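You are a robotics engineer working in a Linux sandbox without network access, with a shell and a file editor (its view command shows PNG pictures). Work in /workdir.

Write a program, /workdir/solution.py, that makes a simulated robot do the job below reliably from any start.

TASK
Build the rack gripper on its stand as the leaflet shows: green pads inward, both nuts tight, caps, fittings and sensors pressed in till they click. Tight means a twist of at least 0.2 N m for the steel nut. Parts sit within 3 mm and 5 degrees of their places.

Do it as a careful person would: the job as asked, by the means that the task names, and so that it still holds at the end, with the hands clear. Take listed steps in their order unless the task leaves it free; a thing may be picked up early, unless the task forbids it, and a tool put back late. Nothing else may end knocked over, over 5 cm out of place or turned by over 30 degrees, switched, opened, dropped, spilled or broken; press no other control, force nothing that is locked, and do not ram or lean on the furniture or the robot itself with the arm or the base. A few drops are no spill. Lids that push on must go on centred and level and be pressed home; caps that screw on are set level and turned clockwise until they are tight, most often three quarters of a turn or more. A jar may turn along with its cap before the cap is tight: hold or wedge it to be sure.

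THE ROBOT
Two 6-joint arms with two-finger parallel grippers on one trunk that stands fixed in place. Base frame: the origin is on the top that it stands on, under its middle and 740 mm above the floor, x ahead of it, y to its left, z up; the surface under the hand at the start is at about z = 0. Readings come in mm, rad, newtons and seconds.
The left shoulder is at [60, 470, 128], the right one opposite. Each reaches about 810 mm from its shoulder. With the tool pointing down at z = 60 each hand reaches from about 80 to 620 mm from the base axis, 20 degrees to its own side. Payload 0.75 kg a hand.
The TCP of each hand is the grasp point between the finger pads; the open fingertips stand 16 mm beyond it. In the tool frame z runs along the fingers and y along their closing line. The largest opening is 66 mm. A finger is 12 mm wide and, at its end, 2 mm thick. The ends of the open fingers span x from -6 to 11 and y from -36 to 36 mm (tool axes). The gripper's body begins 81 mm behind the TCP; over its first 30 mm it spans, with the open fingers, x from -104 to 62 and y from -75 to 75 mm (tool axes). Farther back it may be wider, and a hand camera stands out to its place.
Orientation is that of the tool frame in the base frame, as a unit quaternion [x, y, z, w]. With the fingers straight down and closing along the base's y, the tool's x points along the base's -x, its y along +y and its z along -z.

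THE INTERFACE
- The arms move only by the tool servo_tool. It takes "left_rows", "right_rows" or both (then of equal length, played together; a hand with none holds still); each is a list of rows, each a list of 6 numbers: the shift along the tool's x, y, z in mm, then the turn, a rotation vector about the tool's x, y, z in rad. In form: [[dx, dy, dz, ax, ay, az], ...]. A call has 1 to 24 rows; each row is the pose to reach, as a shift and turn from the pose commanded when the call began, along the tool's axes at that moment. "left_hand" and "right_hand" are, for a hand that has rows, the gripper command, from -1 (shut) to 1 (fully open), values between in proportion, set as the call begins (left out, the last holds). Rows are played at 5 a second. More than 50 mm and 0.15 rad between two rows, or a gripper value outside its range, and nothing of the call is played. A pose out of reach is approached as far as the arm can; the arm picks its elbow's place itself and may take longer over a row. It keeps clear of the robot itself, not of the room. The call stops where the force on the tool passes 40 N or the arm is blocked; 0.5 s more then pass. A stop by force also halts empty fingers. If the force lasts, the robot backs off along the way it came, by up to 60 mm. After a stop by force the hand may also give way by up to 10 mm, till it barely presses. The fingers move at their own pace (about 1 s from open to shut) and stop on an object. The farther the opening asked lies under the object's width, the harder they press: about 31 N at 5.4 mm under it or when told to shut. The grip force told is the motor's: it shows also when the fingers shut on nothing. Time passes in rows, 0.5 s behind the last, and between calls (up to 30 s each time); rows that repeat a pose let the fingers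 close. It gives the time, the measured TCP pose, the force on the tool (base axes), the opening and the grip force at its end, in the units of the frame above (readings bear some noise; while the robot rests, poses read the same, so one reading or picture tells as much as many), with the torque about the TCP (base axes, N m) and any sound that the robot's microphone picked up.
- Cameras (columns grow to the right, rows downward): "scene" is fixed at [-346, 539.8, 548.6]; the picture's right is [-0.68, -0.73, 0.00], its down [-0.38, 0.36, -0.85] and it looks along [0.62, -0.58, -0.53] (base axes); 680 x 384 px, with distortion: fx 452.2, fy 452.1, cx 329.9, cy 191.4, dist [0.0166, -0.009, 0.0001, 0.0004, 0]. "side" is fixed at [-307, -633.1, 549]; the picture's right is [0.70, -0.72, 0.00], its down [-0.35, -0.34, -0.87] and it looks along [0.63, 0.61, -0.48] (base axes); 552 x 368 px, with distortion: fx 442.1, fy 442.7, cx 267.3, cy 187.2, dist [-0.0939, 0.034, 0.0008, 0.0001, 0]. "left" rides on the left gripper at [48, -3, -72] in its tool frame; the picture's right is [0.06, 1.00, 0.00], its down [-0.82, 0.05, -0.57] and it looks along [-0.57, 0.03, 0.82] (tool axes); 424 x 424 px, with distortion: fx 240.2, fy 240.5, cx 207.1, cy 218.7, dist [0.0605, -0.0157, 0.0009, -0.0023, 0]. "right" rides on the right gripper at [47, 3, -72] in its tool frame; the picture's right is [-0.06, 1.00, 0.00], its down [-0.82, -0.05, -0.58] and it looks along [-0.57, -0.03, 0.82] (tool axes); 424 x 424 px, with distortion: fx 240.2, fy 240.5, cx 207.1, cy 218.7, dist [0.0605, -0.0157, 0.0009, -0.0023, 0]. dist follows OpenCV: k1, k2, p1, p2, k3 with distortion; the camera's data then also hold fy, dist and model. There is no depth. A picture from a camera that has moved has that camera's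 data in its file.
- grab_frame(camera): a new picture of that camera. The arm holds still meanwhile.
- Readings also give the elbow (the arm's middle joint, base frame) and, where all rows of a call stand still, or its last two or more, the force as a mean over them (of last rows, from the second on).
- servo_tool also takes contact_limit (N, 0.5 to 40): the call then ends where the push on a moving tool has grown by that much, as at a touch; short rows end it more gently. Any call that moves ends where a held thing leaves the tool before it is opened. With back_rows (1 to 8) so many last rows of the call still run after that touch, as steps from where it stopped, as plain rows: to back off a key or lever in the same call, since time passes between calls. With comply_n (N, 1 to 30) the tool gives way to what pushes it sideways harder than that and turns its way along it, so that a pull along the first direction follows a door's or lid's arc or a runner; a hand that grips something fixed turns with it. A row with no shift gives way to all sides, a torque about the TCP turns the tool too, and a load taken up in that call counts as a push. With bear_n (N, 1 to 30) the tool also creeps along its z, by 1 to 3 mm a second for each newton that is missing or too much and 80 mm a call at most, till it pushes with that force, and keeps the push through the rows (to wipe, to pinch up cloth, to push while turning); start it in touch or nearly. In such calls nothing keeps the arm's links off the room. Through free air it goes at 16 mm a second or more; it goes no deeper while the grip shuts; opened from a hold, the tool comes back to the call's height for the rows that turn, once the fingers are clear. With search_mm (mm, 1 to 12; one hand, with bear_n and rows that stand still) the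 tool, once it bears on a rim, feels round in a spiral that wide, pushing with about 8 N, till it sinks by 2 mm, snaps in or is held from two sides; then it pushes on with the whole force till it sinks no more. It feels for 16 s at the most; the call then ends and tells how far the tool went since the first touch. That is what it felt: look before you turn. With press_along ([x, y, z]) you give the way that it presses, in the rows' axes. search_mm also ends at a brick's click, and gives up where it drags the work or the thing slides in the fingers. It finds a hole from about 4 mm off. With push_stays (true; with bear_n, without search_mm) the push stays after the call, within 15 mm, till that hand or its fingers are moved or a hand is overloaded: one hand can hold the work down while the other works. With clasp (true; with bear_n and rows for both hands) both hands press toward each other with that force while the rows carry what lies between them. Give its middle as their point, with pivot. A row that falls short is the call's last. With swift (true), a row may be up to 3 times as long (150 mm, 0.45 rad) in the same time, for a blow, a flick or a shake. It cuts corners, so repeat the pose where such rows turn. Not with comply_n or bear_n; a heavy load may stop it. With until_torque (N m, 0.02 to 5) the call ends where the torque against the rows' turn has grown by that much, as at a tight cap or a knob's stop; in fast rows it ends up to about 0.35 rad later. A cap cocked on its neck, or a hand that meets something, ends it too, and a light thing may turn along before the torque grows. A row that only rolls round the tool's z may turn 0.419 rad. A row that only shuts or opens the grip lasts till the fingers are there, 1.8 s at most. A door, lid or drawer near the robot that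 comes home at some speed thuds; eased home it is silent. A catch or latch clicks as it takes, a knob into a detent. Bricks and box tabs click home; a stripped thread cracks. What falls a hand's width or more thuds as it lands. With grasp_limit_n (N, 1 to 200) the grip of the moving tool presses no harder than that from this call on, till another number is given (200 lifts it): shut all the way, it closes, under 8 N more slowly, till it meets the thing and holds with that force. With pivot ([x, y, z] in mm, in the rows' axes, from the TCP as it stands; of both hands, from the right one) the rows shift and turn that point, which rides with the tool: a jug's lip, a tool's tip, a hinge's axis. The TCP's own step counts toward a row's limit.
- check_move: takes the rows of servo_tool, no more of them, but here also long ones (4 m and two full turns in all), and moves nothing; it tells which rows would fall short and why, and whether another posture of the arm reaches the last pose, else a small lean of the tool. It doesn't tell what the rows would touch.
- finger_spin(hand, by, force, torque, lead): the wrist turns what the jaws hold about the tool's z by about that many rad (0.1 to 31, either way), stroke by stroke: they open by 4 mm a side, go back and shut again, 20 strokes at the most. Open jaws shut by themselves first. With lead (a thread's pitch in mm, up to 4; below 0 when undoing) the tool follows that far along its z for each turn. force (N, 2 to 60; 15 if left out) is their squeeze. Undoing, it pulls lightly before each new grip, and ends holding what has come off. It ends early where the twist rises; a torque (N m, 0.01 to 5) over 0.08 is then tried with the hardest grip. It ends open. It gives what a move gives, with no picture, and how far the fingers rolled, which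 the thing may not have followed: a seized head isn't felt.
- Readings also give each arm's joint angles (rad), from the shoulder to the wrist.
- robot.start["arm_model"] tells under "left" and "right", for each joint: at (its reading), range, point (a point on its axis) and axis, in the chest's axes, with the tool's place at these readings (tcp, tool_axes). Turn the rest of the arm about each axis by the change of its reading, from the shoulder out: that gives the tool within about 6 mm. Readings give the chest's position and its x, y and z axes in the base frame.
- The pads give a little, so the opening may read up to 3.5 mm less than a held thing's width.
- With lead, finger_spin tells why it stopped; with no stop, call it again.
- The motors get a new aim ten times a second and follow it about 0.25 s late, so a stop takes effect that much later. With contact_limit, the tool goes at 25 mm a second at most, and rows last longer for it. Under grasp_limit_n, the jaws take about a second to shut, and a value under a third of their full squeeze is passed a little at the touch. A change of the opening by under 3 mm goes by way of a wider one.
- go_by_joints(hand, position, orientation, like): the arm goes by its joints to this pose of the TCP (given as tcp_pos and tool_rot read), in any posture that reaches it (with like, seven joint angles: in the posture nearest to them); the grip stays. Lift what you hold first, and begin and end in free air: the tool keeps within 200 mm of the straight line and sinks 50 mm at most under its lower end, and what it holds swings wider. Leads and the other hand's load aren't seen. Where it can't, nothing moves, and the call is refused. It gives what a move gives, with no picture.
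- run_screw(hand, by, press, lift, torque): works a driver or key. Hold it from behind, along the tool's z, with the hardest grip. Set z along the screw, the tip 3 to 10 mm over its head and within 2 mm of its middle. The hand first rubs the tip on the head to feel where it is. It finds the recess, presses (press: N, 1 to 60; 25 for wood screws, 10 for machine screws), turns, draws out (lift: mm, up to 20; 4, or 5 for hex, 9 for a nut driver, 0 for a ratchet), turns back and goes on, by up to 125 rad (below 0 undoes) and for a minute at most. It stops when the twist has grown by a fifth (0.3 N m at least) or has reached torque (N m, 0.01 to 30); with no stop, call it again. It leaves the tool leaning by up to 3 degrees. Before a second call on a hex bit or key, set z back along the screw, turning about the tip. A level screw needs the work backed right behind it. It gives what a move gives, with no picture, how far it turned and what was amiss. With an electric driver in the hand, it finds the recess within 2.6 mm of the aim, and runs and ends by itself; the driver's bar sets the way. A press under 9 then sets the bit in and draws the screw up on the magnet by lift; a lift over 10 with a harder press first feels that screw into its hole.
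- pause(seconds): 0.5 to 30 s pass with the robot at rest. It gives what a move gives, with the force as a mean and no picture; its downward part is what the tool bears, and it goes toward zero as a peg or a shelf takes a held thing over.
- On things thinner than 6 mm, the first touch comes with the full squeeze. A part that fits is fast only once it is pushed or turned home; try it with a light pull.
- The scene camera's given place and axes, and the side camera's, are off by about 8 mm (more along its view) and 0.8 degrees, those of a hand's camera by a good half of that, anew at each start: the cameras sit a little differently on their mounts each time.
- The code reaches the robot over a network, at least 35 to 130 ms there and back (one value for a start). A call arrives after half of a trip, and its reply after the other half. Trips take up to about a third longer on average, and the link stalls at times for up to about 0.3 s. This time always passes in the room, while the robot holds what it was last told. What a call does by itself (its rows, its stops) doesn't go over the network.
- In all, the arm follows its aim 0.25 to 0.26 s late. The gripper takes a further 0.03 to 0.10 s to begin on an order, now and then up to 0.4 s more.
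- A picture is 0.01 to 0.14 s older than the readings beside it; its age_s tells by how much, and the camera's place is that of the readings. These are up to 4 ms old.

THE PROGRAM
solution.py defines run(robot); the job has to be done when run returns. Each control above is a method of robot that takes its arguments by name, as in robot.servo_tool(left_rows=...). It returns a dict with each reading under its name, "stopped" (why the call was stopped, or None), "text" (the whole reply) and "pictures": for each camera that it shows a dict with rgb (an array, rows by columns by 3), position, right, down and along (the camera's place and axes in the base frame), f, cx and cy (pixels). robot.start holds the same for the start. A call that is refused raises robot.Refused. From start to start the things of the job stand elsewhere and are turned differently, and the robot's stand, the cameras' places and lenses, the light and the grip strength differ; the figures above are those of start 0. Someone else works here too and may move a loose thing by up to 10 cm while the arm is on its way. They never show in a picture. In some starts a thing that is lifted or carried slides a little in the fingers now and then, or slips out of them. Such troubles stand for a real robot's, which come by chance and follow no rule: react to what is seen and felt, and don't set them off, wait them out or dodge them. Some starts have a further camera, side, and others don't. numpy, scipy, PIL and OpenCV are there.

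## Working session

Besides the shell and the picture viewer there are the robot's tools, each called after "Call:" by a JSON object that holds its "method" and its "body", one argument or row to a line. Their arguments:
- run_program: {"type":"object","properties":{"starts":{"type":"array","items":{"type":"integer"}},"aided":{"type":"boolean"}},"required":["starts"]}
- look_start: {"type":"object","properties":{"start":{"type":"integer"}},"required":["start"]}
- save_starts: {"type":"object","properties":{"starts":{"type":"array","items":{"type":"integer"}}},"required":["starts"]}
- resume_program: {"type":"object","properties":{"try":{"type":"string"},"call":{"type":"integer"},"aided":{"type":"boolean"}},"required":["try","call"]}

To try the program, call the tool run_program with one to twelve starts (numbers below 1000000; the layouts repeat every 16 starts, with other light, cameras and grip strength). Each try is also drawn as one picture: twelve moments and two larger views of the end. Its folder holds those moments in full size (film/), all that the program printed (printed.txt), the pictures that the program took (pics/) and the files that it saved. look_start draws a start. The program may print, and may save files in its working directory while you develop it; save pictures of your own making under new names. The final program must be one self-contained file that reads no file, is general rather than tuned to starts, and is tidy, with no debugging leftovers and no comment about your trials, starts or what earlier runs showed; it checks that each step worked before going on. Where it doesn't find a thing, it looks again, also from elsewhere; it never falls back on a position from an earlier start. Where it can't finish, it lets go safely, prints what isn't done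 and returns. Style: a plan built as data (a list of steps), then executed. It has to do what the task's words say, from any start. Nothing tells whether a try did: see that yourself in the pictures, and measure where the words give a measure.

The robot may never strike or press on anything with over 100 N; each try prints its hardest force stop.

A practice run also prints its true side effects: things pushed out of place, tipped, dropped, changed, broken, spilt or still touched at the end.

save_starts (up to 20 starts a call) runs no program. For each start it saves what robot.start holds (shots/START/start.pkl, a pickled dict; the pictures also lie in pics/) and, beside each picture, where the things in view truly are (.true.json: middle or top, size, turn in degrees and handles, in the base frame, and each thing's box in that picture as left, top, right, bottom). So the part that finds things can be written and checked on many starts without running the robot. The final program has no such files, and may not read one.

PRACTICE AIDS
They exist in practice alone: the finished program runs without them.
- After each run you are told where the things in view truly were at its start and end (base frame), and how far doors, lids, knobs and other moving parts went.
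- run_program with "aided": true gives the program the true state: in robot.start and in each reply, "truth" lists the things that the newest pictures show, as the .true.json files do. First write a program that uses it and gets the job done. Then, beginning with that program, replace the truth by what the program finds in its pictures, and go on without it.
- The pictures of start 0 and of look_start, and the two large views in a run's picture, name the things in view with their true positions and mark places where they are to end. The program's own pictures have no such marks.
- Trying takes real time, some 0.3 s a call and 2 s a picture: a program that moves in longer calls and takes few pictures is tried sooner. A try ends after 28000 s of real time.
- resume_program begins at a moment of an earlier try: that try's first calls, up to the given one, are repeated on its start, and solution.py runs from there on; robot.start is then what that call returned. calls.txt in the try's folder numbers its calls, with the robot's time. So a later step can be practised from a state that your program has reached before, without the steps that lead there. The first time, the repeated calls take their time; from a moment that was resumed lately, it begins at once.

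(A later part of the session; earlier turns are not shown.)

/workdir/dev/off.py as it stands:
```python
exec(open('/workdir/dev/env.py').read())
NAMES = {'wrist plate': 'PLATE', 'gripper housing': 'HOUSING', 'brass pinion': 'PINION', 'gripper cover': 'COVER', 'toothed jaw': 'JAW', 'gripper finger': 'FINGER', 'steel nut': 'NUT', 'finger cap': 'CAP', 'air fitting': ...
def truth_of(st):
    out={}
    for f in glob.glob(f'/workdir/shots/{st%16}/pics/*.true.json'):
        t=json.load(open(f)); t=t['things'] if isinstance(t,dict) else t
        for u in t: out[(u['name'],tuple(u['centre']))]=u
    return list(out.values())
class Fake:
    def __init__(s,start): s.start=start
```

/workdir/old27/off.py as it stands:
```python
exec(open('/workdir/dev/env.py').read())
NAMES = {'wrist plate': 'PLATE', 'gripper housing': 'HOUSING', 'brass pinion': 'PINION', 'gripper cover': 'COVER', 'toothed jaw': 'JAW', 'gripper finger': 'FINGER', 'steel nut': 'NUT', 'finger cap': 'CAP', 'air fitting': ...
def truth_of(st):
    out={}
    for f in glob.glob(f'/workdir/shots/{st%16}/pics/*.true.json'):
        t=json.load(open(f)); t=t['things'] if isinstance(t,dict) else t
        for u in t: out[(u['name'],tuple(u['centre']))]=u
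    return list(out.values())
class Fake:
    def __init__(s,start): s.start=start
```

Call:
{"method": "run_program", "body": {
  "starts": [167,168,169,170,171,172,173,174,175,176,177,178]
}}

```text
start 167: the program ran to its end; ended at 2577 s after 1483 calls; force stops 0; side effects: none; picture: runs/035_start167/film.png
truly, at the start (base frame, mm): wrist plate middle [378.0, 238.0, 5.0], turned -170.0 degrees; gripper housing middle [233.0, 186.0, 9.0], turned 91.0 degrees; brass pinion middle [270.0, -156.0, 11.0], turned -77.0 degrees; gripper cover middle [398.0, 318.0, 4.0], turned 174.0 degrees; toothed jaw middle [570.0, -264.0, 21.0], turned 159.0 degrees; gripper finger middle [343.0, -179.0, 40.0], turned -94.0 degrees; toothed jaw middle [262.0, -391.0, 21.0], turned 111.0 degrees; gripper finger middle [458.0, -431.0, 40.0], turned -101.0 degrees; steel nut middle [299.0, -278.0, 8.0], turned -49.0 degrees; finger cap middle [676.0, -279.0, 8.0], turned 55.0 degrees; air fitting middle [495.0, -36.0, 14.0], turned -79.0 degrees; jaw sensor middle [139.0, -208.0, 20.0], turned 87.0 degrees; steel nut middle [506.0, -342.0, 8.0], turned -73.0 degrees; finger cap middle [261.0, -218.0, 8.0], turned -9.0 degrees; air fitting middle [396.0, -393.0, 14.0], turned 176.0 degrees; jaw sensor middle [477.0, -129.0, 20.0], turned 71.0 degrees
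truly, at the end (base frame, mm): wrist plate middle [365.0, -9.0, 39.0], turned 90.0 degrees; gripper housing middle [365.0, -10.0, 53.0], turned -90.0 degrees; brass pinion middle [365.0, -9.0, 62.0], turned 15.0 degrees; gripper cover middle [365.0, -9.0, 66.0], turned 90.0 degrees; toothed jaw middle [365.0, -34.0, 72.0], turned -90.0 degrees; gripper finger middle [365.0, -78.0, 113.0], turned -89.0 degrees; toothed jaw middle [366.0, 15.0, 72.0], turned 90.0 degrees; gripper finger middle [367.0, 60.0, 113.0], turned 89.0 degrees; steel nut middle [365.0, 18.0, 78.0], turned -178.0 degrees; finger cap middle [365.0, -70.0, 92.0], turned 74.0 degrees; air fitting middle [323.0, -80.0, 62.0], turned -136.0 degrees; jaw sensor middle [407.0, -80.0, 66.0], turned -128.0 degrees; steel nut middle [365.0, -38.0, 78.0], turned -148.0 degrees; finger cap middle [366.0, 52.0, 92.0], turned -78.0 degrees; air fitting middle [324.0, 60.0, 62.0], turned 136.0 degrees; jaw sensor middle [408.0, 60.0, 66.0], turned 101.0 degrees
plug in: right cap: the cap has slid too far in the fingers
The gripper is built.

start 168: the program ran to its end; ended at 3214 s after 1919 calls; force stops 0; side effects: none; picture: runs/035_start168/film.png
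truly, at the start (base frame, mm): wrist plate middle [405.0, 176.0, 5.0], turned -119.0 degrees; gripper housing middle [169.0, 254.0, 9.0], turned -35.0 degrees; brass pinion middle [337.0, -251.0, 11.0], turned 167.0 degrees; gripper cover middle [490.0, 299.0, 4.0], turned -9.0 degrees; toothed jaw middle [180.0, 27.0, 21.0], turned 90.0 degrees; gripper finger middle [168.0, -112.0, 40.0], turned -169.0 degrees; toothed jaw middle [395.0, -456.0, 21.0], turned 39.0 degrees; gripper finger middle [511.0, -489.0, 40.0], turned 167.0 degrees; steel nut middle [267.0, -233.0, 8.0], turned 8.0 degrees; finger cap middle [516.0, 66.0, 8.0], turned -155.0 degrees; air fitting middle [116.0, -213.0, 14.0], turned -28.0 degrees; jaw sensor middle [605.0, -319.0, 20.0], turned 46.0 degrees; steel nut middle [168.0, -330.0, 8.0], turned -57.0 degrees; finger cap middle [672.0, -326.0, 8.0], turned -60.0 degrees; air fitting middle [477.0, 61.0, 14.0], turned 61.0 degrees; jaw sensor middle [529.0, -300.0, 20.0], turned -93.0 degrees
truly, at the end (base frame, mm): wrist plate middle [365.0, -11.0, 39.0], turned 91.0 degrees; gripper housing middle [365.0, -10.0, 53.0], turned -90.0 degrees; brass pinion middle [365.0, -10.0, 62.0], turned -105.0 degrees; gripper cover middle [365.0, -11.0, 66.0], turned 90.0 degrees; toothed jaw middle [364.0, 14.0, 72.0], turned 90.0 degrees; gripper finger middle [364.0, 59.0, 113.0], turned 90.0 degrees; toothed jaw middle [366.0, -34.0, 72.0], turned -90.0 degrees; gripper finger middle [366.0, -79.0, 113.0], turned -90.0 degrees; steel nut middle [365.0, -39.0, 78.0], turned 57.0 degrees; finger cap middle [365.0, -71.0, 92.0], turned 114.0 degrees; air fitting middle [323.0, -80.0, 62.0], turned -28.0 degrees; jaw sensor middle [407.0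, -80.0, 66.0], turned 42.0 degrees; steel nut middle [365.0, 17.0, 78.0], turned -144.0 degrees; finger cap middle [365.0, 50.0, 92.0], turned 28.0 degrees; air fitting middle [323.0, 60.0, 62.0], turned 91.0 degrees; jaw sensor middle [407.0, 60.0, 66.0], turned -109.0 degrees
start on its stud: left nut: the nut has slid too far in the fingers
start on its stud: left nut: the nut is not where it was
mount: right finger: the finger is not where it was
plug in: left sensor: the sensor slipped out of the hand
The gripper is built.

start 169: the program did not end by itself; ended at 206 s after 162 calls; force stops 0; side effects: none; picture: runs/035_start169/film.png
truly, at the start (base frame, mm): wrist plate middle [359.0, 252.0, 5.0], turned -77.0 degrees; gripper housing middle [122.0, 249.0, 9.0], turned -46.0 degrees; brass pinion middle [311.0, -101.0, 11.0], turned 108.0 degrees; gripper cover middle [392.0, 368.0, 4.0], turned 92.0 degrees; toothed jaw middle [233.0, -372.0, 21.0], turned 104.0 degrees; gripper finger middle [190.0, -84.0, 40.0], turned 113.0 degrees; toothed jaw middle [107.0, -221.0, 21.0], turned 38.0 degrees; gripper finger middle [407.0, -360.0, 40.0], turned 71.0 degrees; steel nut middle [267.0, -116.0, 8.0], turned 50.0 degrees; finger cap middle [200.0, -282.0, 8.0], turned -26.0 degrees; air fitting middle [436.0, -103.0, 14.0], turned 157.0 degrees; jaw sensor middle [428.0, -203.0, 20.0], turned 23.0 degrees; steel nut middle [162.0, -380.0, 8.0], turned -152.0 degrees; finger cap middle [276.0, 187.0, 8.0], turned 94.0 degrees; air fitting middle [412.0, 86.0, 14.0], turned 175.0 degrees; jaw sensor middle [365.0, -291.0, 20.0], turned -11.0 degrees
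truly, at the end (base frame, mm): wrist plate middle [359.0, 252.0, 5.0], turned -77.0 degrees; gripper housing middle [122.0, 249.0, 9.0], turned -46.0 degrees; brass pinion middle [311.0, -101.0, 11.0], turned 108.0 degrees; gripper cover middle [392.0, 368.0, 4.0], turned 92.0 degrees; toothed jaw middle [233.0, -372.0, 21.0], turned 104.0 degrees; gripper finger middle [190.0, -84.0, 40.0], turned 113.0 degrees; toothed jaw middle [107.0, -221.0, 21.0], turned 38.0 degrees; gripper finger middle [407.0, -360.0, 40.0], turned 71.0 degrees; steel nut middle [267.0, -116.0, 8.0], turned 50.0 degrees; finger cap middle [200.0, -282.0, 8.0], turned -26.0 degrees; air fitting middle [436.0, -103.0, 14.0], turned 157.0 degrees; jaw sensor middle [428.0, -203.0, 20.0], turned 23.0 degrees; steel nut middle [162.0, -380.0, 8.0], turned -152.0 degrees; finger cap middle [276.0, 187.0, 8.0], turned 94.0 degrees; air fitting middle [412.0, 86.0, 14.0], turned 175.0 degrees; jaw sensor middle [365.0, -291.0, 20.0], turned -11.0 degrees

start 170: the program ran to its end; ended at 2348 s after 1422 calls; force stops 0; side effects: none; picture: runs/035_start170/film.png
truly, at the start (base frame, mm): wrist plate middle [230.0, 243.0, 5.0], turned 137.0 degrees; gripper housing middle [35.0, 160.0, 9.0], turned 152.0 degrees; brass pinion middle [481.0, -213.0, 11.0], turned 26.0 degrees; gripper cover middle [272.0, 391.0, 4.0], turned 148.0 degrees; toothed jaw middle [-13.0, -99.0, 21.0], turned 169.0 degrees; gripper finger middle [233.0, -150.0, 40.0], turned 9.0 degrees; toothed jaw middle [320.0, -416.0, 21.0], turned -172.0 degrees; gripper finger middle [135.0, -203.0, 40.0], turned -102.0 degrees; steel nut middle [457.0, -264.0, 8.0], turned -43.0 degrees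; finger cap middle [366.0, 11.0, 8.0], turned 95.0 degrees; air fitting middle [414.0, -199.0, 14.0], turned 6.0 degrees; jaw sensor middle [358.0, 110.0, 20.0], turned -69.0 degrees; steel nut middle [43.0, -281.0, 8.0], turned -1.0 degrees; finger cap middle [460.0, -310.0, 8.0], turned 133.0 degrees; air fitting middle [99.0, -140.0, 14.0], turned -3.0 degrees; jaw sensor middle [314.0, -275.0, 20.0], turned 144.0 degrees
truly, at the end (base frame, mm): wrist plate middle [265.0, 40.0, 39.0], turned 90.0 degrees; gripper housing middle [265.0, 41.0, 53.0], turned -90.0 degrees; brass pinion middle [264.0, 40.0, 62.0], turned 16.0 degrees; gripper cover middle [265.0, 41.0, 66.0], turned 90.0 degrees; toothed jaw middle [265.0, 16.0, 72.0], turned -90.0 degrees; gripper finger middle [264.0, 108.0, 113.0], turned 89.0 degrees; toothed jaw middle [264.0, 63.0, 72.0], turned 90.0 degrees; gripper finger middle [265.0, -29.0, 113.0], turned -93.0 degrees; steel nut middle [265.0, 12.0, 78.0], turned 96.0 degrees; finger cap middle [264.0, 100.0, 92.0], turned -40.0 degrees; air fitting middle [223.0, -29.0, 62.0], turned -161.0 degrees; jaw sensor middle [307.0, 111.0, 66.0], turned -115.0 degrees; steel nut middle [265.0, 68.0, 78.0], turned -117.0 degrees; finger cap middle [265.0, -20.0, 92.0], turned 120.0 degrees; air fitting middle [223.0, 111.0, 62.0], turned 88.0 degrees; jaw sensor middle [307.0, -29.0, 66.0], turned -21.0 degrees
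plug in: right cap: the cap did not go in
The gripper is built.

start 171: the program ran to its end; ended at 2262 s after 1293 calls; force stops 0; side effects: none; picture: runs/035_start171/film.png
truly, at the start (base frame, mm): wrist plate middle [430.0, 230.0, 5.0], turned -133.0 degrees; gripper housing middle [200.0, 293.0, 9.0], turned -171.0 degrees; brass pinion middle [174.0, -52.0, 11.0], turned 23.0 degrees; gripper cover middle [419.0, 343.0, 4.0], turned 44.0 degrees; toothed jaw middle [492.0, -382.0, 21.0], turned -44.0 degrees; gripper finger middle [421.0, -15.0, 40.0], turned 21.0 degrees; toothed jaw middle [592.0, -264.0, 21.0], turned 158.0 degrees; gripper finger middle [431.0, 127.0, 40.0], turned 0.0 degrees; steel nut middle [207.0, -327.0, 8.0], turned 125.0 degrees; finger cap middle [201.0, 165.0, 8.0], turned 14.0 degrees; air fitting middle [430.0, -78.0, 14.0], turned -107.0 degrees; jaw sensor middle [408.0, -327.0, 20.0], turned 172.0 degrees; steel nut middle [214.0, 2.0, 8.0], turned -96.0 degrees; finger cap middle [285.0, -144.0, 8.0], turned -60.0 degrees; air fitting middle [118.0, -239.0, 14.0], turned -129.0 degrees; jaw sensor middle [271.0, -221.0, 20.0], turned -153.0 degrees
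truly, at the end (base frame, mm): wrist plate middle [315.0, 40.0, 39.0], turned 90.0 degrees; gripper housing middle [315.0, 40.0, 53.0], turned -90.0 degrees; brass pinion middle [315.0, 40.0, 62.0], turned -65.0 degrees; gripper cover middle [315.0, 40.0, 66.0], turned 90.0 degrees; toothed jaw middle [316.0, 63.0, 72.0], turned 90.0 degrees; gripper finger middle [315.0, -28.0, 113.0], turned -88.0 degrees; toothed jaw middle [315.0, 17.0, 72.0], turned -90.0 degrees; gripper finger middle [316.0, 108.0, 113.0], turned 90.0 degrees; steel nut middle [315.0, 12.0, 78.0], turned 25.0 degrees; finger cap middle [316.0, 100.0, 92.0], turned 107.0 degrees; air fitting middle [273.0, 110.0, 62.0], turned 179.0 degrees; jaw sensor middle [357.0, 110.0, 66.0], turned 128.0 degrees; steel nut middle [315.0, 68.0, 78.0], turned 137.0 degrees; finger cap middle [315.0, -19.0, 92.0], turned -71.0 degrees; air fitting middle [274.0, -30.0, 62.0], turned -131.0 degrees; jaw sensor middle [358.0, -30.0, 66.0], turned 87.0 degrees
The gripper is built.

start 172: the program ran to its end; ended at 2584 s after 1545 calls; force stops 0; side effects: none; picture: runs/035_start172/film.png
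truly, at the start (base frame, mm): wrist plate middle [345.0, 173.0, 5.0], turned -81.0 degrees; gripper housing middle [152.0, 208.0, 9.0], turned 126.0 degrees; brass pinion middle [601.0, -342.0, 11.0], turned 166.0 degrees; gripper cover middle [446.0, 160.0, 4.0], turned 5.0 degrees; toothed jaw middle [210.0, -219.0, 21.0], turned 49.0 degrees; gripper finger middle [277.0, -341.0, 40.0], turned 91.0 degrees; toothed jaw middle [78.0, -286.0, 21.0], turned 47.0 degrees; gripper finger middle [483.0, -320.0, 40.0], turned -87.0 degrees; steel nut middle [307.0, -413.0, 8.0], turned 156.0 degrees; finger cap middle [310.0, -154.0, 8.0], turned 155.0 degrees; air fitting middle [353.0, -211.0, 14.0], turned 136.0 degrees; jaw sensor middle [278.0, -117.0, 20.0], turned 70.0 degrees; steel nut middle [512.0, -152.0, 8.0], turned 72.0 degrees; finger cap middle [248.0, -76.0, 8.0], turned -138.0 degrees; air fitting middle [456.0, 102.0, 14.0], turned 123.0 degrees; jaw sensor middle [481.0, -16.0, 20.0], turned -148.0 degrees
truly, at the end (base frame, mm): wrist plate middle [365.0, -9.0, 39.0], turned -89.0 degrees; gripper housing middle [365.0, -9.0, 53.0], turned -89.0 degrees; brass pinion middle [365.0, -9.0, 62.0], turned -105.0 degrees; gripper cover middle [365.0, -9.0, 66.0], turned -89.0 degrees; toothed jaw middle [365.0, -33.0, 72.0], turned -89.0 degrees; gripper finger middle [366.0, -78.0, 113.0], turned -88.0 degrees; toothed jaw middle [365.0, 15.0, 72.0], turned 91.0 degrees; gripper finger middle [365.0, 60.0, 113.0], turned 91.0 degrees; steel nut middle [365.0, 18.0, 78.0], turned 141.0 degrees; finger cap middle [366.0, -69.0, 92.0], turned 150.0 degrees; air fitting middle [324.0, -80.0, 62.0], turned 138.0 degrees; jaw sensor middle [406.0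, 61.0, 66.0], turned -19.0 degrees; steel nut middle [365.0, -38.0, 78.0], turned -10.0 degrees; finger cap middle [365.0, 51.0, 92.0], turned -48.0 degrees; air fitting middle [322.0, 60.0, 62.0], turned -116.0 degrees; jaw sensor middle [408.0, -79.0, 66.0], turned -44.0 degrees
mount: right jaw: the jaw is not where it was
plug in: right cap: the cap has slid too far in the fingers
plug in: right cap: the cap has slid too far in the fingers
The gripper is built.

start 173: the program ran to its end; ended at 2483 s after 1384 calls; force stops 1, the hardest at 40 N; side effects: none; picture: runs/035_start173/film.png
truly, at the start (base frame, mm): wrist plate middle [353.0, 353.0, 5.0], turned 177.0 degrees; gripper housing middle [280.0, 212.0, 9.0], turned 144.0 degrees; brass pinion middle [302.0, -321.0, 11.0], turned -62.0 degrees; gripper cover middle [475.0, -30.0, 4.0], turned -82.0 degrees; toothed jaw middle [313.0, -464.0, 21.0], turned 156.0 degrees; gripper finger middle [488.0, -334.0, 40.0], turned -136.0 degrees; toothed jaw middle [286.0, -230.0, 21.0], turned 75.0 degrees; gripper finger middle [520.0, -262.0, 40.0], turned 151.0 degrees; steel nut middle [133.0, -308.0, 8.0], turned -53.0 degrees; finger cap middle [422.0, -311.0, 8.0], turned 22.0 degrees; air fitting middle [478.0, -17.0, 22.0], turned 103.0 degrees; jaw sensor middle [518.0, -440.0, 20.0], turned 161.0 degrees; steel nut middle [220.0, -304.0, 8.0], turned -78.0 degrees; finger cap middle [405.0, -432.0, 8.0], turned 106.0 degrees; air fitting middle [264.0, -108.0, 14.0], turned 112.0 degrees; jaw sensor middle [177.0, -150.0, 20.0], turned 17.0 degrees
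truly, at the end (base frame, mm): wrist plate middle [365.0, -10.0, 39.0], turned 90.0 degrees; gripper housing middle [365.0, -9.0, 53.0], turned -90.0 degrees; brass pinion middle [365.0, -9.0, 62.0], turned 24.0 degrees; gripper cover middle [365.0, -9.0, 66.0], turned -90.0 degrees; toothed jaw middle [364.0, -33.0, 72.0], turned -90.0 degrees; gripper finger middle [364.0, -77.0, 113.0], turned -90.0 degrees; toothed jaw middle [364.0, 13.0, 72.0], turned 90.0 degrees; gripper finger middle [364.0, 58.0, 113.0], turned 90.0 degrees; steel nut middle [365.0, 18.0, 78.0], turned -1.0 degrees; finger cap middle [364.0, -69.0, 92.0], turned -160.0 degrees; air fitting middle [323.0, 61.0, 62.0], turned 176.0 degrees; jaw sensor middle [407.0, -80.0, 66.0], turned -35.0 degrees; steel nut middle [365.0, -38.0, 78.0], turned -14.0 degrees; finger cap middle [365.0, 50.0, 92.0], turned 152.0 degrees; air fitting middle [323.0, -79.0, 62.0], turned 70.0 degrees; jaw sensor middle [407.0, 60.0, 66.0], turned -44.0 degrees
plug in: right cap: the cap has slid too far in the fingers
plug in: right cap: the cap has slid too far in the fingers
The gripper is built.

start 174: the program ran to its end; ended at 2233 s after 1350 calls; force stops 0; side effects: none; picture: runs/035_start174/film.png
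truly, at the start (base frame, mm): wrist plate middle [415.0, 220.0, 5.0], turned 23.0 degrees; gripper housing middle [156.0, 287.0, 9.0], turned 34.0 degrees; brass pinion middle [113.0, -58.0, 11.0], turned 169.0 degrees; gripper cover middle [365.0, 421.0, 4.0], turned 134.0 degrees; toothed jaw middle [256.0, -239.0, 21.0], turned -38.0 degrees; gripper finger middle [367.0, -296.0, 40.0], turned 48.0 degrees; toothed jaw middle [44.0, -120.0, 21.0], turned -81.0 degrees; gripper finger middle [430.0, -177.0, 40.0], turned 68.0 degrees; steel nut middle [46.0, -330.0, 8.0], turned -7.0 degrees; finger cap middle [402.0, -55.0, 8.0], turned 54.0 degrees; air fitting middle [273.0, -151.0, 14.0], turned -158.0 degrees; jaw sensor middle [483.0, -204.0, 20.0], turned 155.0 degrees; steel nut middle [444.0, -260.0, 8.0], turned -10.0 degrees; finger cap middle [527.0, -249.0, 8.0], turned -176.0 degrees; air fitting middle [338.0, -390.0, 14.0], turned -179.0 degrees; jaw sensor middle [408.0, -363.0, 20.0], turned 22.0 degrees
truly, at the end (base frame, mm): wrist plate middle [315.0, 40.0, 39.0], turned -90.0 degrees; gripper housing middle [316.0, 40.0, 53.0], turned -90.0 degrees; brass pinion middle [315.0, 40.0, 62.0], turned 77.0 degrees; gripper cover middle [315.0, 40.0, 66.0], turned -89.0 degrees; toothed jaw middle [315.0, 15.0, 72.0], turned -90.0 degrees; gripper finger middle [315.0, 108.0, 113.0], turned 91.0 degrees; toothed jaw middle [315.0, 63.0, 72.0], turned 90.0 degrees; gripper finger middle [315.0, -30.0, 113.0], turned -91.0 degrees; steel nut middle [315.0, 12.0, 78.0], turned 177.0 degrees; finger cap middle [315.0, -21.0, 92.0], turned 142.0 degrees; air fitting middle [274.0, 110.0, 62.0], turned -99.0 degrees; jaw sensor middle [358.0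, -30.0, 66.0], turned -129.0 degrees; steel nut middle [315.0, 68.0, 78.0], turned 174.0 degrees; finger cap middle [315.0, 99.0, 92.0], turned -102.0 degrees; air fitting middle [274.0, -30.0, 62.0], turned -179.0 degrees; jaw sensor middle [358.0, 110.0, 66.0], turned 20.0 degrees
The gripper is built.

start 175: the program ran to its end; ended at 2823 s after 1371 calls; force stops 0; side effects: none; picture: runs/035_start175/film.png
truly, at the start (base frame, mm): wrist plate middle [123.0, 31.0, 5.0], turned 79.0 degrees; gripper housing middle [165.0, 300.0, 9.0], turned -171.0 degrees; brass pinion middle [174.0, -260.0, 11.0], turned -48.0 degrees; gripper cover middle [399.0, 156.0, 4.0], turned -161.0 degrees; toothed jaw middle [49.0, -125.0, 21.0], turned 76.0 degrees; gripper finger middle [617.0, -395.0, 40.0], turned 178.0 degrees; toothed jaw middle [340.0, -198.0, 21.0], turned -97.0 degrees; gripper finger middle [452.0, -340.0, 40.0], turned 29.0 degrees; steel nut middle [396.0, -406.0, 8.0], turned -2.0 degrees; finger cap middle [470.0, -103.0, 8.0], turned 66.0 degrees; air fitting middle [87.0, -334.0, 14.0], turned 139.0 degrees; jaw sensor middle [307.0, 149.0, 20.0], turned -155.0 degrees; steel nut middle [236.0, -176.0, 8.0], turned -86.0 degrees; finger cap middle [594.0, -353.0, 8.0], turned 109.0 degrees; air fitting middle [536.0, -302.0, 14.0], turned 2.0 degrees; jaw sensor middle [258.0, -334.0, 20.0], turned -16.0 degrees
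truly, at the end (base frame, mm): wrist plate middle [365.0, -10.0, 39.0], turned -90.0 degrees; gripper housing middle [130.0, 346.0, 9.0], turned -172.0 degrees; brass pinion middle [174.0, -260.0, 11.0], turned -48.0 degrees; gripper cover middle [399.0, 156.0, 4.0], turned -161.0 degrees; toothed jaw middle [49.0, -125.0, 21.0], turned 76.0 degrees; gripper finger middle [617.0, -395.0, 40.0], turned 178.0 degrees; toothed jaw middle [340.0, -198.0, 21.0], turned -97.0 degrees; gripper finger middle [452.0, -340.0, 40.0], turned 29.0 degrees; steel nut middle [396.0, -406.0, 8.0], turned -2.0 degrees; finger cap middle [470.0, -103.0, 8.0], turned 66.0 degrees; air fitting middle [87.0, -334.0, 14.0], turned 139.0 degrees; jaw sensor middle [307.0, 149.0, 20.0], turned -155.0 degrees; steel nut middle [236.0, -176.0, 8.0], turned -86.0 degrees; finger cap middle [594.0, -353.0, 8.0], turned 109.0 degrees; air fitting middle [536.0, -302.0, 14.0], turned 2.0 degrees; jaw sensor middle [258.0, -334.0, 20.0], turned -16.0 degrees
mount: housing: the housing is not where it was
mount: housing: no way was found to carry the housing
mount: housing: no way was found to carry the housing
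mount: housing: no housing was found
mount: housing: no way was found to carry the housing
mount: housing: no housing was found
Not done: mount: housing, mount: pinion, mount: left jaw, mount: right jaw, centre: left jaw, centre: right jaw, mount: cover, start on its stud: left nut, tighten: left nut, start on its stud: right nut, tighten: right nut, mount: left finger, mount: right finger, plug in: left cap, press home: left cap, plug in: right cap, press home: right cap, centre: left jaw, centre: right jaw, plug in: left fitting, press home: left fitting, plug in: right fitting, press home: right fitting, plug in: left sensor, press home: left sensor, plug in: right sensor, press home: right sensor

start 176: the program did not end by itself; ended at 222 s after 163 calls; force stops 0; side effects: none; picture: runs/035_start176/film.png
truly, at the start (base frame, mm): wrist plate middle [326.0, 291.0, 5.0], turned 90.0 degrees; gripper housing middle [148.0, 258.0, 9.0], turned -8.0 degrees; brass pinion middle [415.0, 123.0, 11.0], turned 45.0 degrees; gripper cover middle [448.0, 316.0, 4.0], turned -9.0 degrees; toothed jaw middle [53.0, -212.0, 21.0], turned -155.0 degrees; gripper finger middle [414.0, -223.0, 40.0], turned 84.0 degrees; toothed jaw middle [527.0, -286.0, 21.0], turned 154.0 degrees; gripper finger middle [286.0, -163.0, 40.0], turned 125.0 degrees; steel nut middle [263.0, -384.0, 8.0], turned -147.0 degrees; finger cap middle [443.0, 17.0, 8.0], turned -137.0 degrees; air fitting middle [118.0, 107.0, 14.0], turned 63.0 degrees; jaw sensor middle [136.0, -38.0, 20.0], turned 119.0 degrees; steel nut middle [182.0, -135.0, 8.0], turned -54.0 degrees; finger cap middle [127.0, -114.0, 8.0], turned -100.0 degrees; air fitting middle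 [310.0, -267.0, 14.0], turned -112.0 degrees; jaw sensor middle [398.0, -329.0, 20.0], turned -81.0 degrees
truly, at the end (base frame, mm): wrist plate middle [326.0, 291.0, 5.0], turned 90.0 degrees; gripper housing middle [148.0, 258.0, 9.0], turned -8.0 degrees; brass pinion middle [415.0, 123.0, 11.0], turned 45.0 degrees; gripper cover middle [448.0, 316.0, 4.0], turned -9.0 degrees; toothed jaw middle [53.0, -212.0, 21.0], turned -155.0 degrees; gripper finger middle [414.0, -223.0, 40.0], turned 84.0 degrees; toothed jaw middle [527.0, -286.0, 21.0], turned 154.0 degrees; gripper finger middle [286.0, -163.0, 40.0], turned 125.0 degrees; steel nut middle [263.0, -384.0, 8.0], turned -147.0 degrees; finger cap middle [443.0, 17.0, 8.0], turned -137.0 degrees; air fitting middle [118.0, 107.0, 14.0], turned 63.0 degrees; jaw sensor middle [136.0, -38.0, 20.0], turned 119.0 degrees; steel nut middle [182.0, -135.0, 8.0], turned -54.0 degrees; finger cap middle [127.0, -114.0, 8.0], turned -100.0 degrees; air fitting middle [310.0, -267.0, 14.0], turned -112.0 degrees; jaw sensor middle [398.0, -329.0, 20.0], turned -81.0 degrees

start 177: the program ran to its end; ended at 2514 s after 1508 calls; force stops 0; side effects: none; picture: runs/035_start177/film.png
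truly, at the start (base frame, mm): wrist plate middle [302.0, 368.0, 5.0], turned -97.0 degrees; gripper housing middle [140.0, 273.0, 9.0], turned 130.0 degrees; brass pinion middle [539.0, -247.0, 11.0], turned 172.0 degrees; gripper cover middle [388.0, 223.0, 4.0], turned -45.0 degrees; toothed jaw middle [176.0, 41.0, 21.0], turned -73.0 degrees; gripper finger middle [445.0, -158.0, 40.0], turned 89.0 degrees; toothed jaw middle [231.0, -183.0, 21.0], turned -104.0 degrees; gripper finger middle [105.0, -277.0, 40.0], turned -139.0 degrees; steel nut middle [98.0, -40.0, 8.0], turned 60.0 degrees; finger cap middle [458.0, 0.0, 8.0], turned 82.0 degrees; air fitting middle [387.0, -281.0, 14.0], turned 0.0 degrees; jaw sensor middle [415.0, -94.0, 20.0], turned 58.0 degrees; steel nut middle [437.0, -427.0, 8.0], turned 15.0 degrees; finger cap middle [428.0, -284.0, 8.0], turned -140.0 degrees; air fitting middle [430.0, 54.0, 14.0], turned 41.0 degrees; jaw sensor middle [303.0, -414.0, 20.0], turned -31.0 degrees
truly, at the end (base frame, mm): wrist plate middle [314.0, 40.0, 39.0], turned 90.0 degrees; gripper housing middle [315.0, 41.0, 53.0], turned -91.0 degrees; brass pinion middle [315.0, 40.0, 62.0], turned 119.0 degrees; gripper cover middle [315.0, 40.0, 66.0], turned -91.0 degrees; toothed jaw middle [314.0, 64.0, 72.0], turned 89.0 degrees; gripper finger middle [315.0, 109.0, 113.0], turned 89.0 degrees; toothed jaw middle [315.0, 17.0, 72.0], turned -91.0 degrees; gripper finger middle [314.0, -28.0, 113.0], turned -90.0 degrees; steel nut middle [315.0, 69.0, 78.0], turned 19.0 degrees; finger cap middle [315.0, 100.0, 92.0], turned 66.0 degrees; air fitting middle [272.0, -29.0, 62.0], turned 105.0 degrees; jaw sensor middle [358.0, 110.0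, 66.0], turned -31.0 degrees; steel nut middle [314.0, 13.0, 78.0], turned -90.0 degrees; finger cap middle [314.0, -19.0, 92.0], turned -49.0 degrees; air fitting middle [274.0, 111.0, 62.0], turned 44.0 degrees; jaw sensor middle [356.0, -30.0, 66.0], turned 166.0 degrees
plug in: left cap: the cap has slid too far in the fingers
plug in: left cap: the cap has slid too far in the fingers
plug in: right fitting: the fitting has slid too far in the fingers
The gripper is built.

start 178: the program ran to its end; ended at 2619 s after 1601 calls; force stops 0; side effects: none; picture: runs/035_start178/film.png
truly, at the start (base frame, mm): wrist plate middle [474.0, 345.0, 5.0], turned -64.0 degrees; gripper housing middle [339.0, 365.0, 9.0], turned -94.0 degrees; brass pinion middle [294.0, -299.0, 11.0], turned 29.0 degrees; gripper cover middle [148.0, 150.0, 4.0], turned 167.0 degrees; toothed jaw middle [198.0, -138.0, 21.0], turned 82.0 degrees; gripper finger middle [421.0, -94.0, 40.0], turned 146.0 degrees; toothed jaw middle [280.0, -170.0, 21.0], turned -74.0 degrees; gripper finger middle [504.0, -366.0, 40.0], turned 45.0 degrees; steel nut middle [347.0, -429.0, 8.0], turned -141.0 degrees; finger cap middle [71.0, -173.0, 8.0], turned 54.0 degrees; air fitting middle [426.0, -146.0, 14.0], turned 148.0 degrees; jaw sensor middle [344.0, -305.0, 20.0], turned 145.0 degrees; steel nut middle [619.0, -238.0, 8.0], turned 83.0 degrees; finger cap middle [214.0, -402.0, 8.0], turned 59.0 degrees; air fitting middle [483.0, -258.0, 14.0], turned -172.0 degrees; jaw sensor middle [384.0, -357.0, 20.0], turned -100.0 degrees
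truly, at the end (base frame, mm): wrist plate middle [315.0, 40.0, 39.0], turned -90.0 degrees; gripper housing middle [315.0, 40.0, 53.0], turned -89.0 degrees; brass pinion middle [315.0, 40.0, 62.0], turned 117.0 degrees; gripper cover middle [315.0, 40.0, 66.0], turned -90.0 degrees; toothed jaw middle [314.0, 63.0, 72.0], turned 91.0 degrees; gripper finger middle [315.0, -28.0, 113.0], turned -89.0 degrees; toothed jaw middle [315.0, 17.0, 72.0], turned -89.0 degrees; gripper finger middle [313.0, 108.0, 113.0], turned 89.0 degrees; steel nut middle [315.0, 69.0, 78.0], turned 106.0 degrees; finger cap middle [314.0, 99.0, 92.0], turned -112.0 degrees; air fitting middle [272.0, 110.0, 62.0], turned 119.0 degrees; jaw sensor middle [358.0, -29.0, 66.0], turned -20.0 degrees; steel nut middle [315.0, 13.0, 78.0], turned 89.0 degrees; finger cap middle [315.0, -19.0, 92.0], turned 136.0 degrees; air fitting middle [274.0, -30.0, 62.0], turned -165.0 degrees; jaw sensor middle [356.0, 111.0, 66.0], turned -114.0 degrees
plug in: left cap: the cap has slid too far in the fingers
plug in: left cap: the cap has slid too far in the fingers
plug in: left cap: the cap has slid too far in the fingers
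The gripper is built.
```

```bash
cd /workdir/runs; for s in 169 176; do echo == $s; ls 035_start$s; cat 035_start$s/printed.txt | tail -30; tail -8 035_start$s/calls.txt | cut -c1-300; ls 035_start$s/pics | tail -4; done; ls -la --time-style=full-iso 035_start*/calls.txt
```

```text
== 169
calls.txt
film
film.png
pics
printed.txt
solution.py
155 195.6 s check_move
156 200.0 s servo_tool
157 201.1 s pause
158 201.2 s grab_frame
159 201.5 s check_move
160 204.8 s servo_tool
161 205.8 s pause
162 206.0 s grab_frame
186_right.json
186_right.png
191_right.json
191_right.png
== 176
calls.txt
film
film.png
pics
printed.txt
solution.py
156 187.4 s servo_tool
157 188.4 s pause
158 188.5 s grab_frame
159 188.7 s check_move
160 191.8 s servo_tool
161 192.9 s pause
162 192.9 s grab_frame
163 222.3 s check_move
184_right.json
184_right.png
188_right.json
188_right.png
-rw-r--r-- 1 agent agent 34202 1970-01-01 00:00:00.000000000 +0000 035_start167/calls.txt
-rw-r--r-- 1 agent agent 44593 1970-01-01 00:00:00.000000000 +0000 035_start168/calls.txt
-rw-r--r-- 1 agent agent  3354 1970-01-01 00:00:00.000000000 +0000 035_start169/calls.txt
-rw-r--r-- 1 agent agent 32634 1970-01-01 00:00:00.000000000 +0000 035_start170/calls.txt
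-rw-r--r-- 1 agent agent 29565 1970-01-01 00:00:00.000000000 +0000 035_start171/calls.txt
-rw-r--r-- 1 agent agent 35623 1970-01-01 00:00:00.000000000 +0000 035_start172/calls.txt
-rw-r--r-- 1 agent agent 31715 1970-01-01 00:00:00.000000000 +0000 035_start173/calls.txt
-rw-r--r-- 1 agent agent 30890 1970-01-01 00:00:00.000000000 +0000 035_start174/calls.txt
-rw-r--r-- 1 agent agent 31144 1970-01-01 00:00:00.000000000 +0000 035_start175/calls.txt
-rw-r--r-- 1 agent agent  3372 1970-01-01 00:00:00.000000000 +0000 035_start176/calls.txt
-rw-r--r-- 1 agent agent 34723 1970-01-01 00:00:00.000000000 +0000 035_start177/calls.txt
-rw-r--r-- 1 agent agent 36954 1970-01-01 00:00:00.000000000 +0000 035_start178/calls.txt
```

View /workdir/runs/035_start175/film.png

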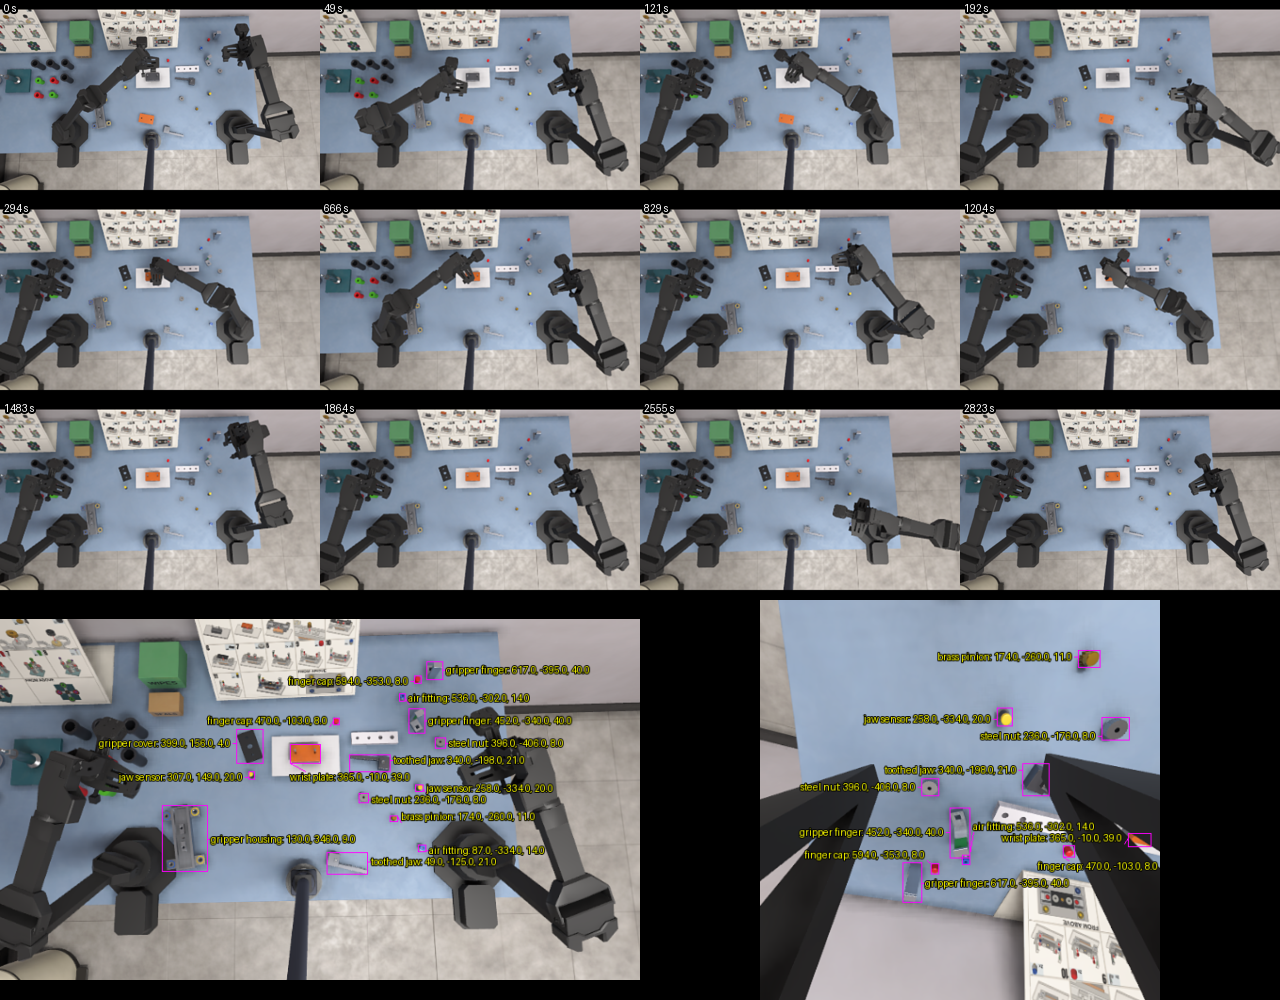

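```bash
cd /workdir; free -m; nproc; cat /sys/fs/cgroup/memory.max /sys/fs/cgroup/memory.events /sys/fs/cgroup/memory.peak 2>/dev/null; dmesg 2>/dev/null | tail -5; cat dev/mem.py; for s in 167 168 170 171 175 177; do echo == $s; sed -n 158,166p runs/035_start$s/calls.txt | tr '\n' ';'; echo; done; cat dev/survey.py
```

```text
               total        used        free      shared  buff/cache   available
Mem:            3984         355        3632          13         241        3629
Swap:              0           0           0
2
import resource
rss=lambda: resource.getrusage(resource.RUSAGE_SELF).ru_maxrss//1024
exec(open('/workdir/dev/off.py').read()); print('base',rss())
b=loadcp('025_start109/cp_106.pkl'); print('cp',rss())
st=pickle.load(open('/workdir/shots/0/start.pkl','rb'))
for k in range(3): s=Shot(b.arms[0],st['pictures']['left']); s.responses(); g=Glance(s)
print('shots',rss()); m=Map(b.glances); b.loose=[]
for k in KIT: candidates(b,m,k)
print('seek',rss()); m.clutter(b.bodies()); print('hull',rss())
== 167
158 196.0 s pause;159 196.1 s grab_frame;160 196.4 s check_move;161 201.9 s servo_tool;162 203.2 s servo_tool;163 204.3 s pause;164 204.4 s grab_frame;165 204.7 s check_move;166 209.2 s servo_tool;
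== 168
158 195.9 s grab_frame;159 196.2 s check_move;160 199.4 s servo_tool;161 200.5 s pause;162 200.6 s grab_frame;163 229.5 s check_move;164 234.2 s servo_tool;165 234.3 s check_move;166 234.5 s check_move;
== 170
158 190.4 s pause;159 190.4 s grab_frame;160 190.7 s check_move;161 193.8 s servo_tool;162 194.9 s pause;163 194.9 s grab_frame;164 223.3 s check_move;165 227.8 s servo_tool;166 227.9 s check_move;
== 171
158 208.5 s grab_frame;159 208.8 s check_move;160 212.1 s servo_tool;161 213.2 s pause;162 213.5 s grab_frame;163 213.7 s check_move;164 219.2 s servo_tool;165 220.7 s check_move;166 222.0 s check_move;
== 175
158 197.5 s grab_frame;159 197.8 s check_move;160 201.0 s servo_tool;161 202.1 s pause;162 202.2 s grab_frame;163 202.3 s check_move;164 202.7 s check_move;165 207.5 s servo_tool;166 208.8 s pause;
== 177
158 204.2 s grab_frame;159 204.6 s check_move;160 207.8 s servo_tool;161 208.9 s pause;162 209.1 s grab_frame;163 209.2 s check_move;164 214.1 s servo_tool;165 215.1 s check_move;166 215.6 s check_move;


# ---------------------------------------------------------------- surveying the table

KIT = {HOUSING: 1, PLATE: 1, COVER: 1, SENSOR: 2, PINION: 1, CAP: 2, FITTING: 2, JAW: 2, NUT: 2, FINGER: 2}
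LOOKOUT_HEIGHT = 280
LOOKOUTS = {"left": ((240, 80, -10, 0), (400, 150, -20, 10), (370, 260, -35, 0), (390, 440, -5, 0), (250, 400, -20, 0),
                     (300, 290, -175, -10), (230, 225, -105, 0), (110, 160, -135, 0), (90, 270, -85, 0), (170, 70, -60, 0)),
            "right": ((210, -70, 70, 0), (390, -150, 30, 10), (460, -260, 10, 15), (505, -430, 5, 15), (385, -525, -10, 0),
                      (425, -370, -75, 0), (360, -330, 25, 0), (370, -250, 185, -10), (225, -230, -5, 0), (260, -450, 5, 0),
                      (220, -320, 180, -10), (110, -280, 75, 0), (110, -160, 135, 0))}
FAR_TURNS = (-100, -35, 35, 100)
NEAR_TURNS = (0, 90, -90, 45, -45, 135, -135, 180, 20, -20, 60, -60)
FLAT = spread((5, 5, 0.2), (0.05, 0.05, 8))
LEANING = spread(5, 8)


def lookouts(arm):
    return [pose((x, y, LOOKOUT_HEIGHT), tool_down(yaw, lean)) for x, y, yaw, lean in LOOKOUTS[arm.side]]


def look_from(bench, arm, frame):
    """Takes a picture from a tool frame and calibrates the arm by the work if that shows."""
    bench.travel(arm, frame, FULL_OPENING)
    shot = bench.shoot(arm)
    bench.sight_guides(shot)
    return shot


def look_at(bench, arm, point, distance, turns, leans=(0,), shortfall=np.inf):
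    """Yields pictures of a point from those sides that the arm has room for, given as turns off its own direction."""
    ahead = np.degrees(np.arctan2(*(point[:2] - arm.shoulder[:2])[::-1]))
    for off in turns:
        for lean in leans:
            wanted = pose(point, tool_down(ahead + off, lean)) @ pose((0.1 * distance, 0, -distance))
            frame = arm.drawn_in(wanted)
            room = clearance(carry(frame, hand_skin(FULL_OPENING)), bench.bodies() + [(bench.clutter, pose())], 25)
            if room == 25 and norm(frame - wanted) < shortfall and arm.reaches(frame, 0.3) and bench.permits(arm, frame, frame):
                yield look_from(bench, arm, frame)
                break


def arms_near(bench, point):
    return sorted(bench.arms, key=lambda arm: abs(norm(point[:2] - arm.shoulder[:2]) - 330) + 100 * arm.parked)


def look_closely(bench, point):
    """Yields close pictures of a point, with the hand that is best placed first."""
    return chain.from_iterable(look_at(bench, arm, point, distance, NEAR_TURNS, (20, 35, 50), 0.35 * distance)
                               for distance in (110, 190) for arm in arms_near(bench, point))


def look_around(bench):
    """Maps the whole table with both hands, each calibrated by the stand first."""
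    stand, glances = bench.built["stand"].frame[:3, 3], []
    for arm in bench.arms:
        outward = np.sign(arm.shoulder[1])
        shots = chain(look_at(bench, arm, stand, 260, (50 * outward, -70 * outward)), look_at(bench, arm, stand, 200, (-130, 0, 130)),
                      (look_from(bench, arm, frame) for frame in lookouts(arm)))
        glances += [Glance(shot) for shot in shots]
    bench.glances = glances
    return Map(glances)


def find_stand(bench, _):
    """Looks around for something in the stand's colour and size, and then right at it for the stand's edges."""
    for arm in bench.arms:
        for frame in lookouts(arm):
            for _, guess in Map([Glance(look_from(bench, arm, frame))]).seek(LOOKS[STAND][0], Floor(), least=0.5)[:2]:
                for shot in look_at(bench, arm, guess[:3, 3], LOOKOUT_HEIGHT, (0, 30 * np.sign(arm.shoulder[1]))):
                    for score, place in Map([Glance(shot)]).seek(LOOKS[STAND][0], Floor(), least=0.75)[:1]:
                        match = shot.locate(STAND.shape, inverse(shot.camera) @ place, spread(12, 3))
                        place = shot.camera @ match.frame
                        say('stand', score, match.score, match.count, place[:3, 3], yaw_of(place))
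                        if match.score > 0.5 and match.count > 300:
                            bench.set_stand(upright(*place[:2, 3], 0, 90 + wrap(yaw_of(place) - 90, 180)))
                            bench.sight_guides(shot)
                            return
    raise NotFound("the stand was not found")


def floors(bench, chart, kind):
    """The table, and for a small part the flat parts too, and the stand's base if the part's colour shows on it."""
    found = [Floor("table", 0, chart.vacant(bench.bodies(), 3))]
    flats = [(part, round(part.kind.height)) for part in bench.loose if part.kind in (PLATE, COVER) and not kind.repeats]
    flats += [(bench.built["stand"], 14)] * (COLOURS[kind] in ("red", "yellow", "blue"))
    for flat, height in flats:
        others = [(part.kind.shape, part.frame) for part in bench.resting() if part is not flat and part.kind is kind]
        found.append(Floor(COLOURS[flat.kind], height, ~chart.vacant([(flat.kind.shape, flat.frame)], 1) & chart.vacant(others, 6)))
    return found


def candidates(chart, looks, levels, wanted=True, least=0.4):
    """Where a part may rest that is not known yet, each with its score, the best first."""
    return sorted((found for look in looks for floor in levels for found in chart.seek(look, floor, wanted, least)), key=first, reverse=True)


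def survey(bench, _):
    """Finds the loose parts, and whatever else stands on the table."""
    chart = look_around(bench)
    for kind, count in KIT.items():
        for score, frame in candidates(chart, LOOKS[kind][:1], floors(bench, chart, kind))[:count]:
            say('found', kind.name, round(score, 2), frame[:3, 3], yaw_of(frame))
            bench.add(kind, frame, FLAT)
    bench.clutter = chart.clutter(bench.bodies())


def evidence(match):
    return max(match.score - 0.25, 0) * match.count


def outlines(bench, probe, shot, guess, reach):
    """The frames near a guess at which the outline of a part suits a picture best: the best of each rest, and the next best."""
    kind, eye, found = probe.kind, shot.camera[:3, 3], []
    spot = np.r_[kind.middle(guess)[:2], carry(guess, kind.shape.points)[:, 2].min()]
    for index, rest in enumerate(kind.rests):
        for yaw in range(0, 360, 10) if kind.repeats or 45 < tilt_of(rest) < 135 else (0,):
            probe.frame = upright(*spot, yaw) @ kind.on_table(rest[:3, :3])
            score, seen = shot.slide(kind.coarse, inverse(shot.camera) @ probe.frame, reach, bench.screens(shot, probe))
            old, ray = kind.middle(probe.frame) - eye, kind.middle(shot.camera @ seen) - eye
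            found.append((score, index, pose(ray * old[2] / ray[2] - old) @ probe.frame))
    found.sort(key=first, reverse=True)
    return [frame for rank, (_, index, frame) in enumerate(found) if rank < 3 or all(index != other for _, other, _ in found[:rank])]


def painted(glances, kind, frame):
    """The share of a part in this frame that the pictures show in its colour."""
    points, shares = carry(frame, filling(kind, PAINTED_FROM.get(kind, 0))[:200]), []
    for glance in glances:
        seen = carry(inverse(glance.camera), points)
        at = np.float32(seen[None, :, :2] / seen[:, 2:] * glance.focus + glance.centre)
        shares.append(cv2.remap(glance.colours[COLOURS[kind]] * glance.free, at, None, cv2.INTER_NEAREST).mean() / 255)
    return max(shares, default=0)


def try_out(bench, probe, shots, frame, doubt):
    """Fits a part to the picture that it suits best and then to all of them; gives the evidence, its frame and its doubt."""
    kind = probe.kind
    bench.tracker.put(probe, frame, on_table(frame, doubt))
    shot, match = max(((shot, bench.find(shot, probe)) for shot in shots), key=lambda pair: evidence(pair[1]))
    frame = shot.camera @ match.frame
    bench.tracker.put(probe, frame, np.linalg.inv(np.linalg.inv(on_table(frame, doubt)) + match.information) + spread(0.7, 0.3))
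    matches = [match for shot in shots for match in [bench.find(shot, probe)] if match.count > 25]
    say('   trial', doubt is LEANING, kind.middle(frame), round(tilt_of(frame)), round(yaw_of(frame)), [(round(m.score, 2), m.count) for m in matches])
    scores = sorted(match.score for match in matches)
    fits = len(scores) > 1 and scores[0] > 0.26 and scores[-2] > (0.48 if doubt is LEANING else 0.42)
    points = carry(frame, filling(kind)[:200])
    sunk = points[:, 2].min() < -6 or any(shape.holds(carry(inverse(place), points)).mean() > 0.2 for shape, place in bench.bodies())
    if not fits or sunk or any(norm(other.kind.middle(other.frame) - kind.middle(frame)) < 10 for other in bench.resting()):
        return 0.0, frame, doubt
    return sum(map(evidence, matches)) * (0.75 if doubt is LEANING else 1), frame, doubt


def identify(bench, kind, guess):
    """Looks closely at what may be a part and tracks it in the rest whose edges fit best; tells whether any did."""
    shots, probe = list(islice(look_closely(bench, kind.middle(guess)), 3)), Thing(kind)
    for shot in shots:
        bench.sight_around(shot, kind.middle(guess))
    glances = [Glance(shot) for shot in shots]
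    frames = [frame for shot, reach in zip(shots, (20, 70, 35)) for frame in outlines(bench, probe, shot, guess, reach)]
    frames += [pose(kind.middle(guess), about("z", yaw)) @ pose(-kind.middle(guess)) @ guess for yaw in (0, 180)]
    frames = [frame for frame in frames if painted(glances, kind, frame) > 0.25]
    trials = [try_out(bench, probe, shots, frame, doubt) for frame in frames for doubt in (FLAT, LEANING)]
    weight, frame, doubt = max(trials, key=first, default=(0, None, None))
    if weight:
        say('   painted', painted(glances, kind, frame), len(frames))
        part = bench.add(kind, frame, doubt / 4 + spread(1, 0.5))
        for shot in shots:
            bench.sight(shot, part)
        say('identified', kind.name, kind.middle(part.frame), tilt_of(part.frame), yaw_of(part.frame))
    return weight > 0


def search(bench, kind, place=None):
    """Looks for a part around a place, or else all over the table; tells whether it was found."""
    found = [(0.15, bench.built["stand"].frame @ upright(x, y, z)) for x in (-60, 60) for y, z in ((-45, 14), (45, 14), (0, 62))]
    if place is None:
        chart, wanted = look_around(bench), True
    else:
        below = place * (1, 1, 0)
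        shots = chain.from_iterable(look_at(bench, arm, below, 270, FAR_TURNS) for arm in arms_near(bench, below))
        chart = Map([Glance(shot) for shot in islice(shots, 4)])
        wanted = chart.around(place, 320)
        found.append((0.4, pose(below - kind.middle(pose()) * (1, 1, 0))))
    found += candidates(chart, LOOKS[kind], floors(bench, chart, kind), wanted, 0.2)
    misses = lambda frame: sum(norm(kind.middle(frame)[:2] - spot) < 30 for spot in bench.misses)
    for _ in range(5 if place is None else 3):
        score, frame = max(found, key=lambda pair: pair[0] * 0.3 ** misses(pair[1]))
        say('again', kind.name, round(score, 2), kind.middle(frame), tilt_of(frame), yaw_of(frame))
        if identify(bench, kind, frame):
            return True
        bench.misses.append(kind.middle(frame)[:2])
    return False
```

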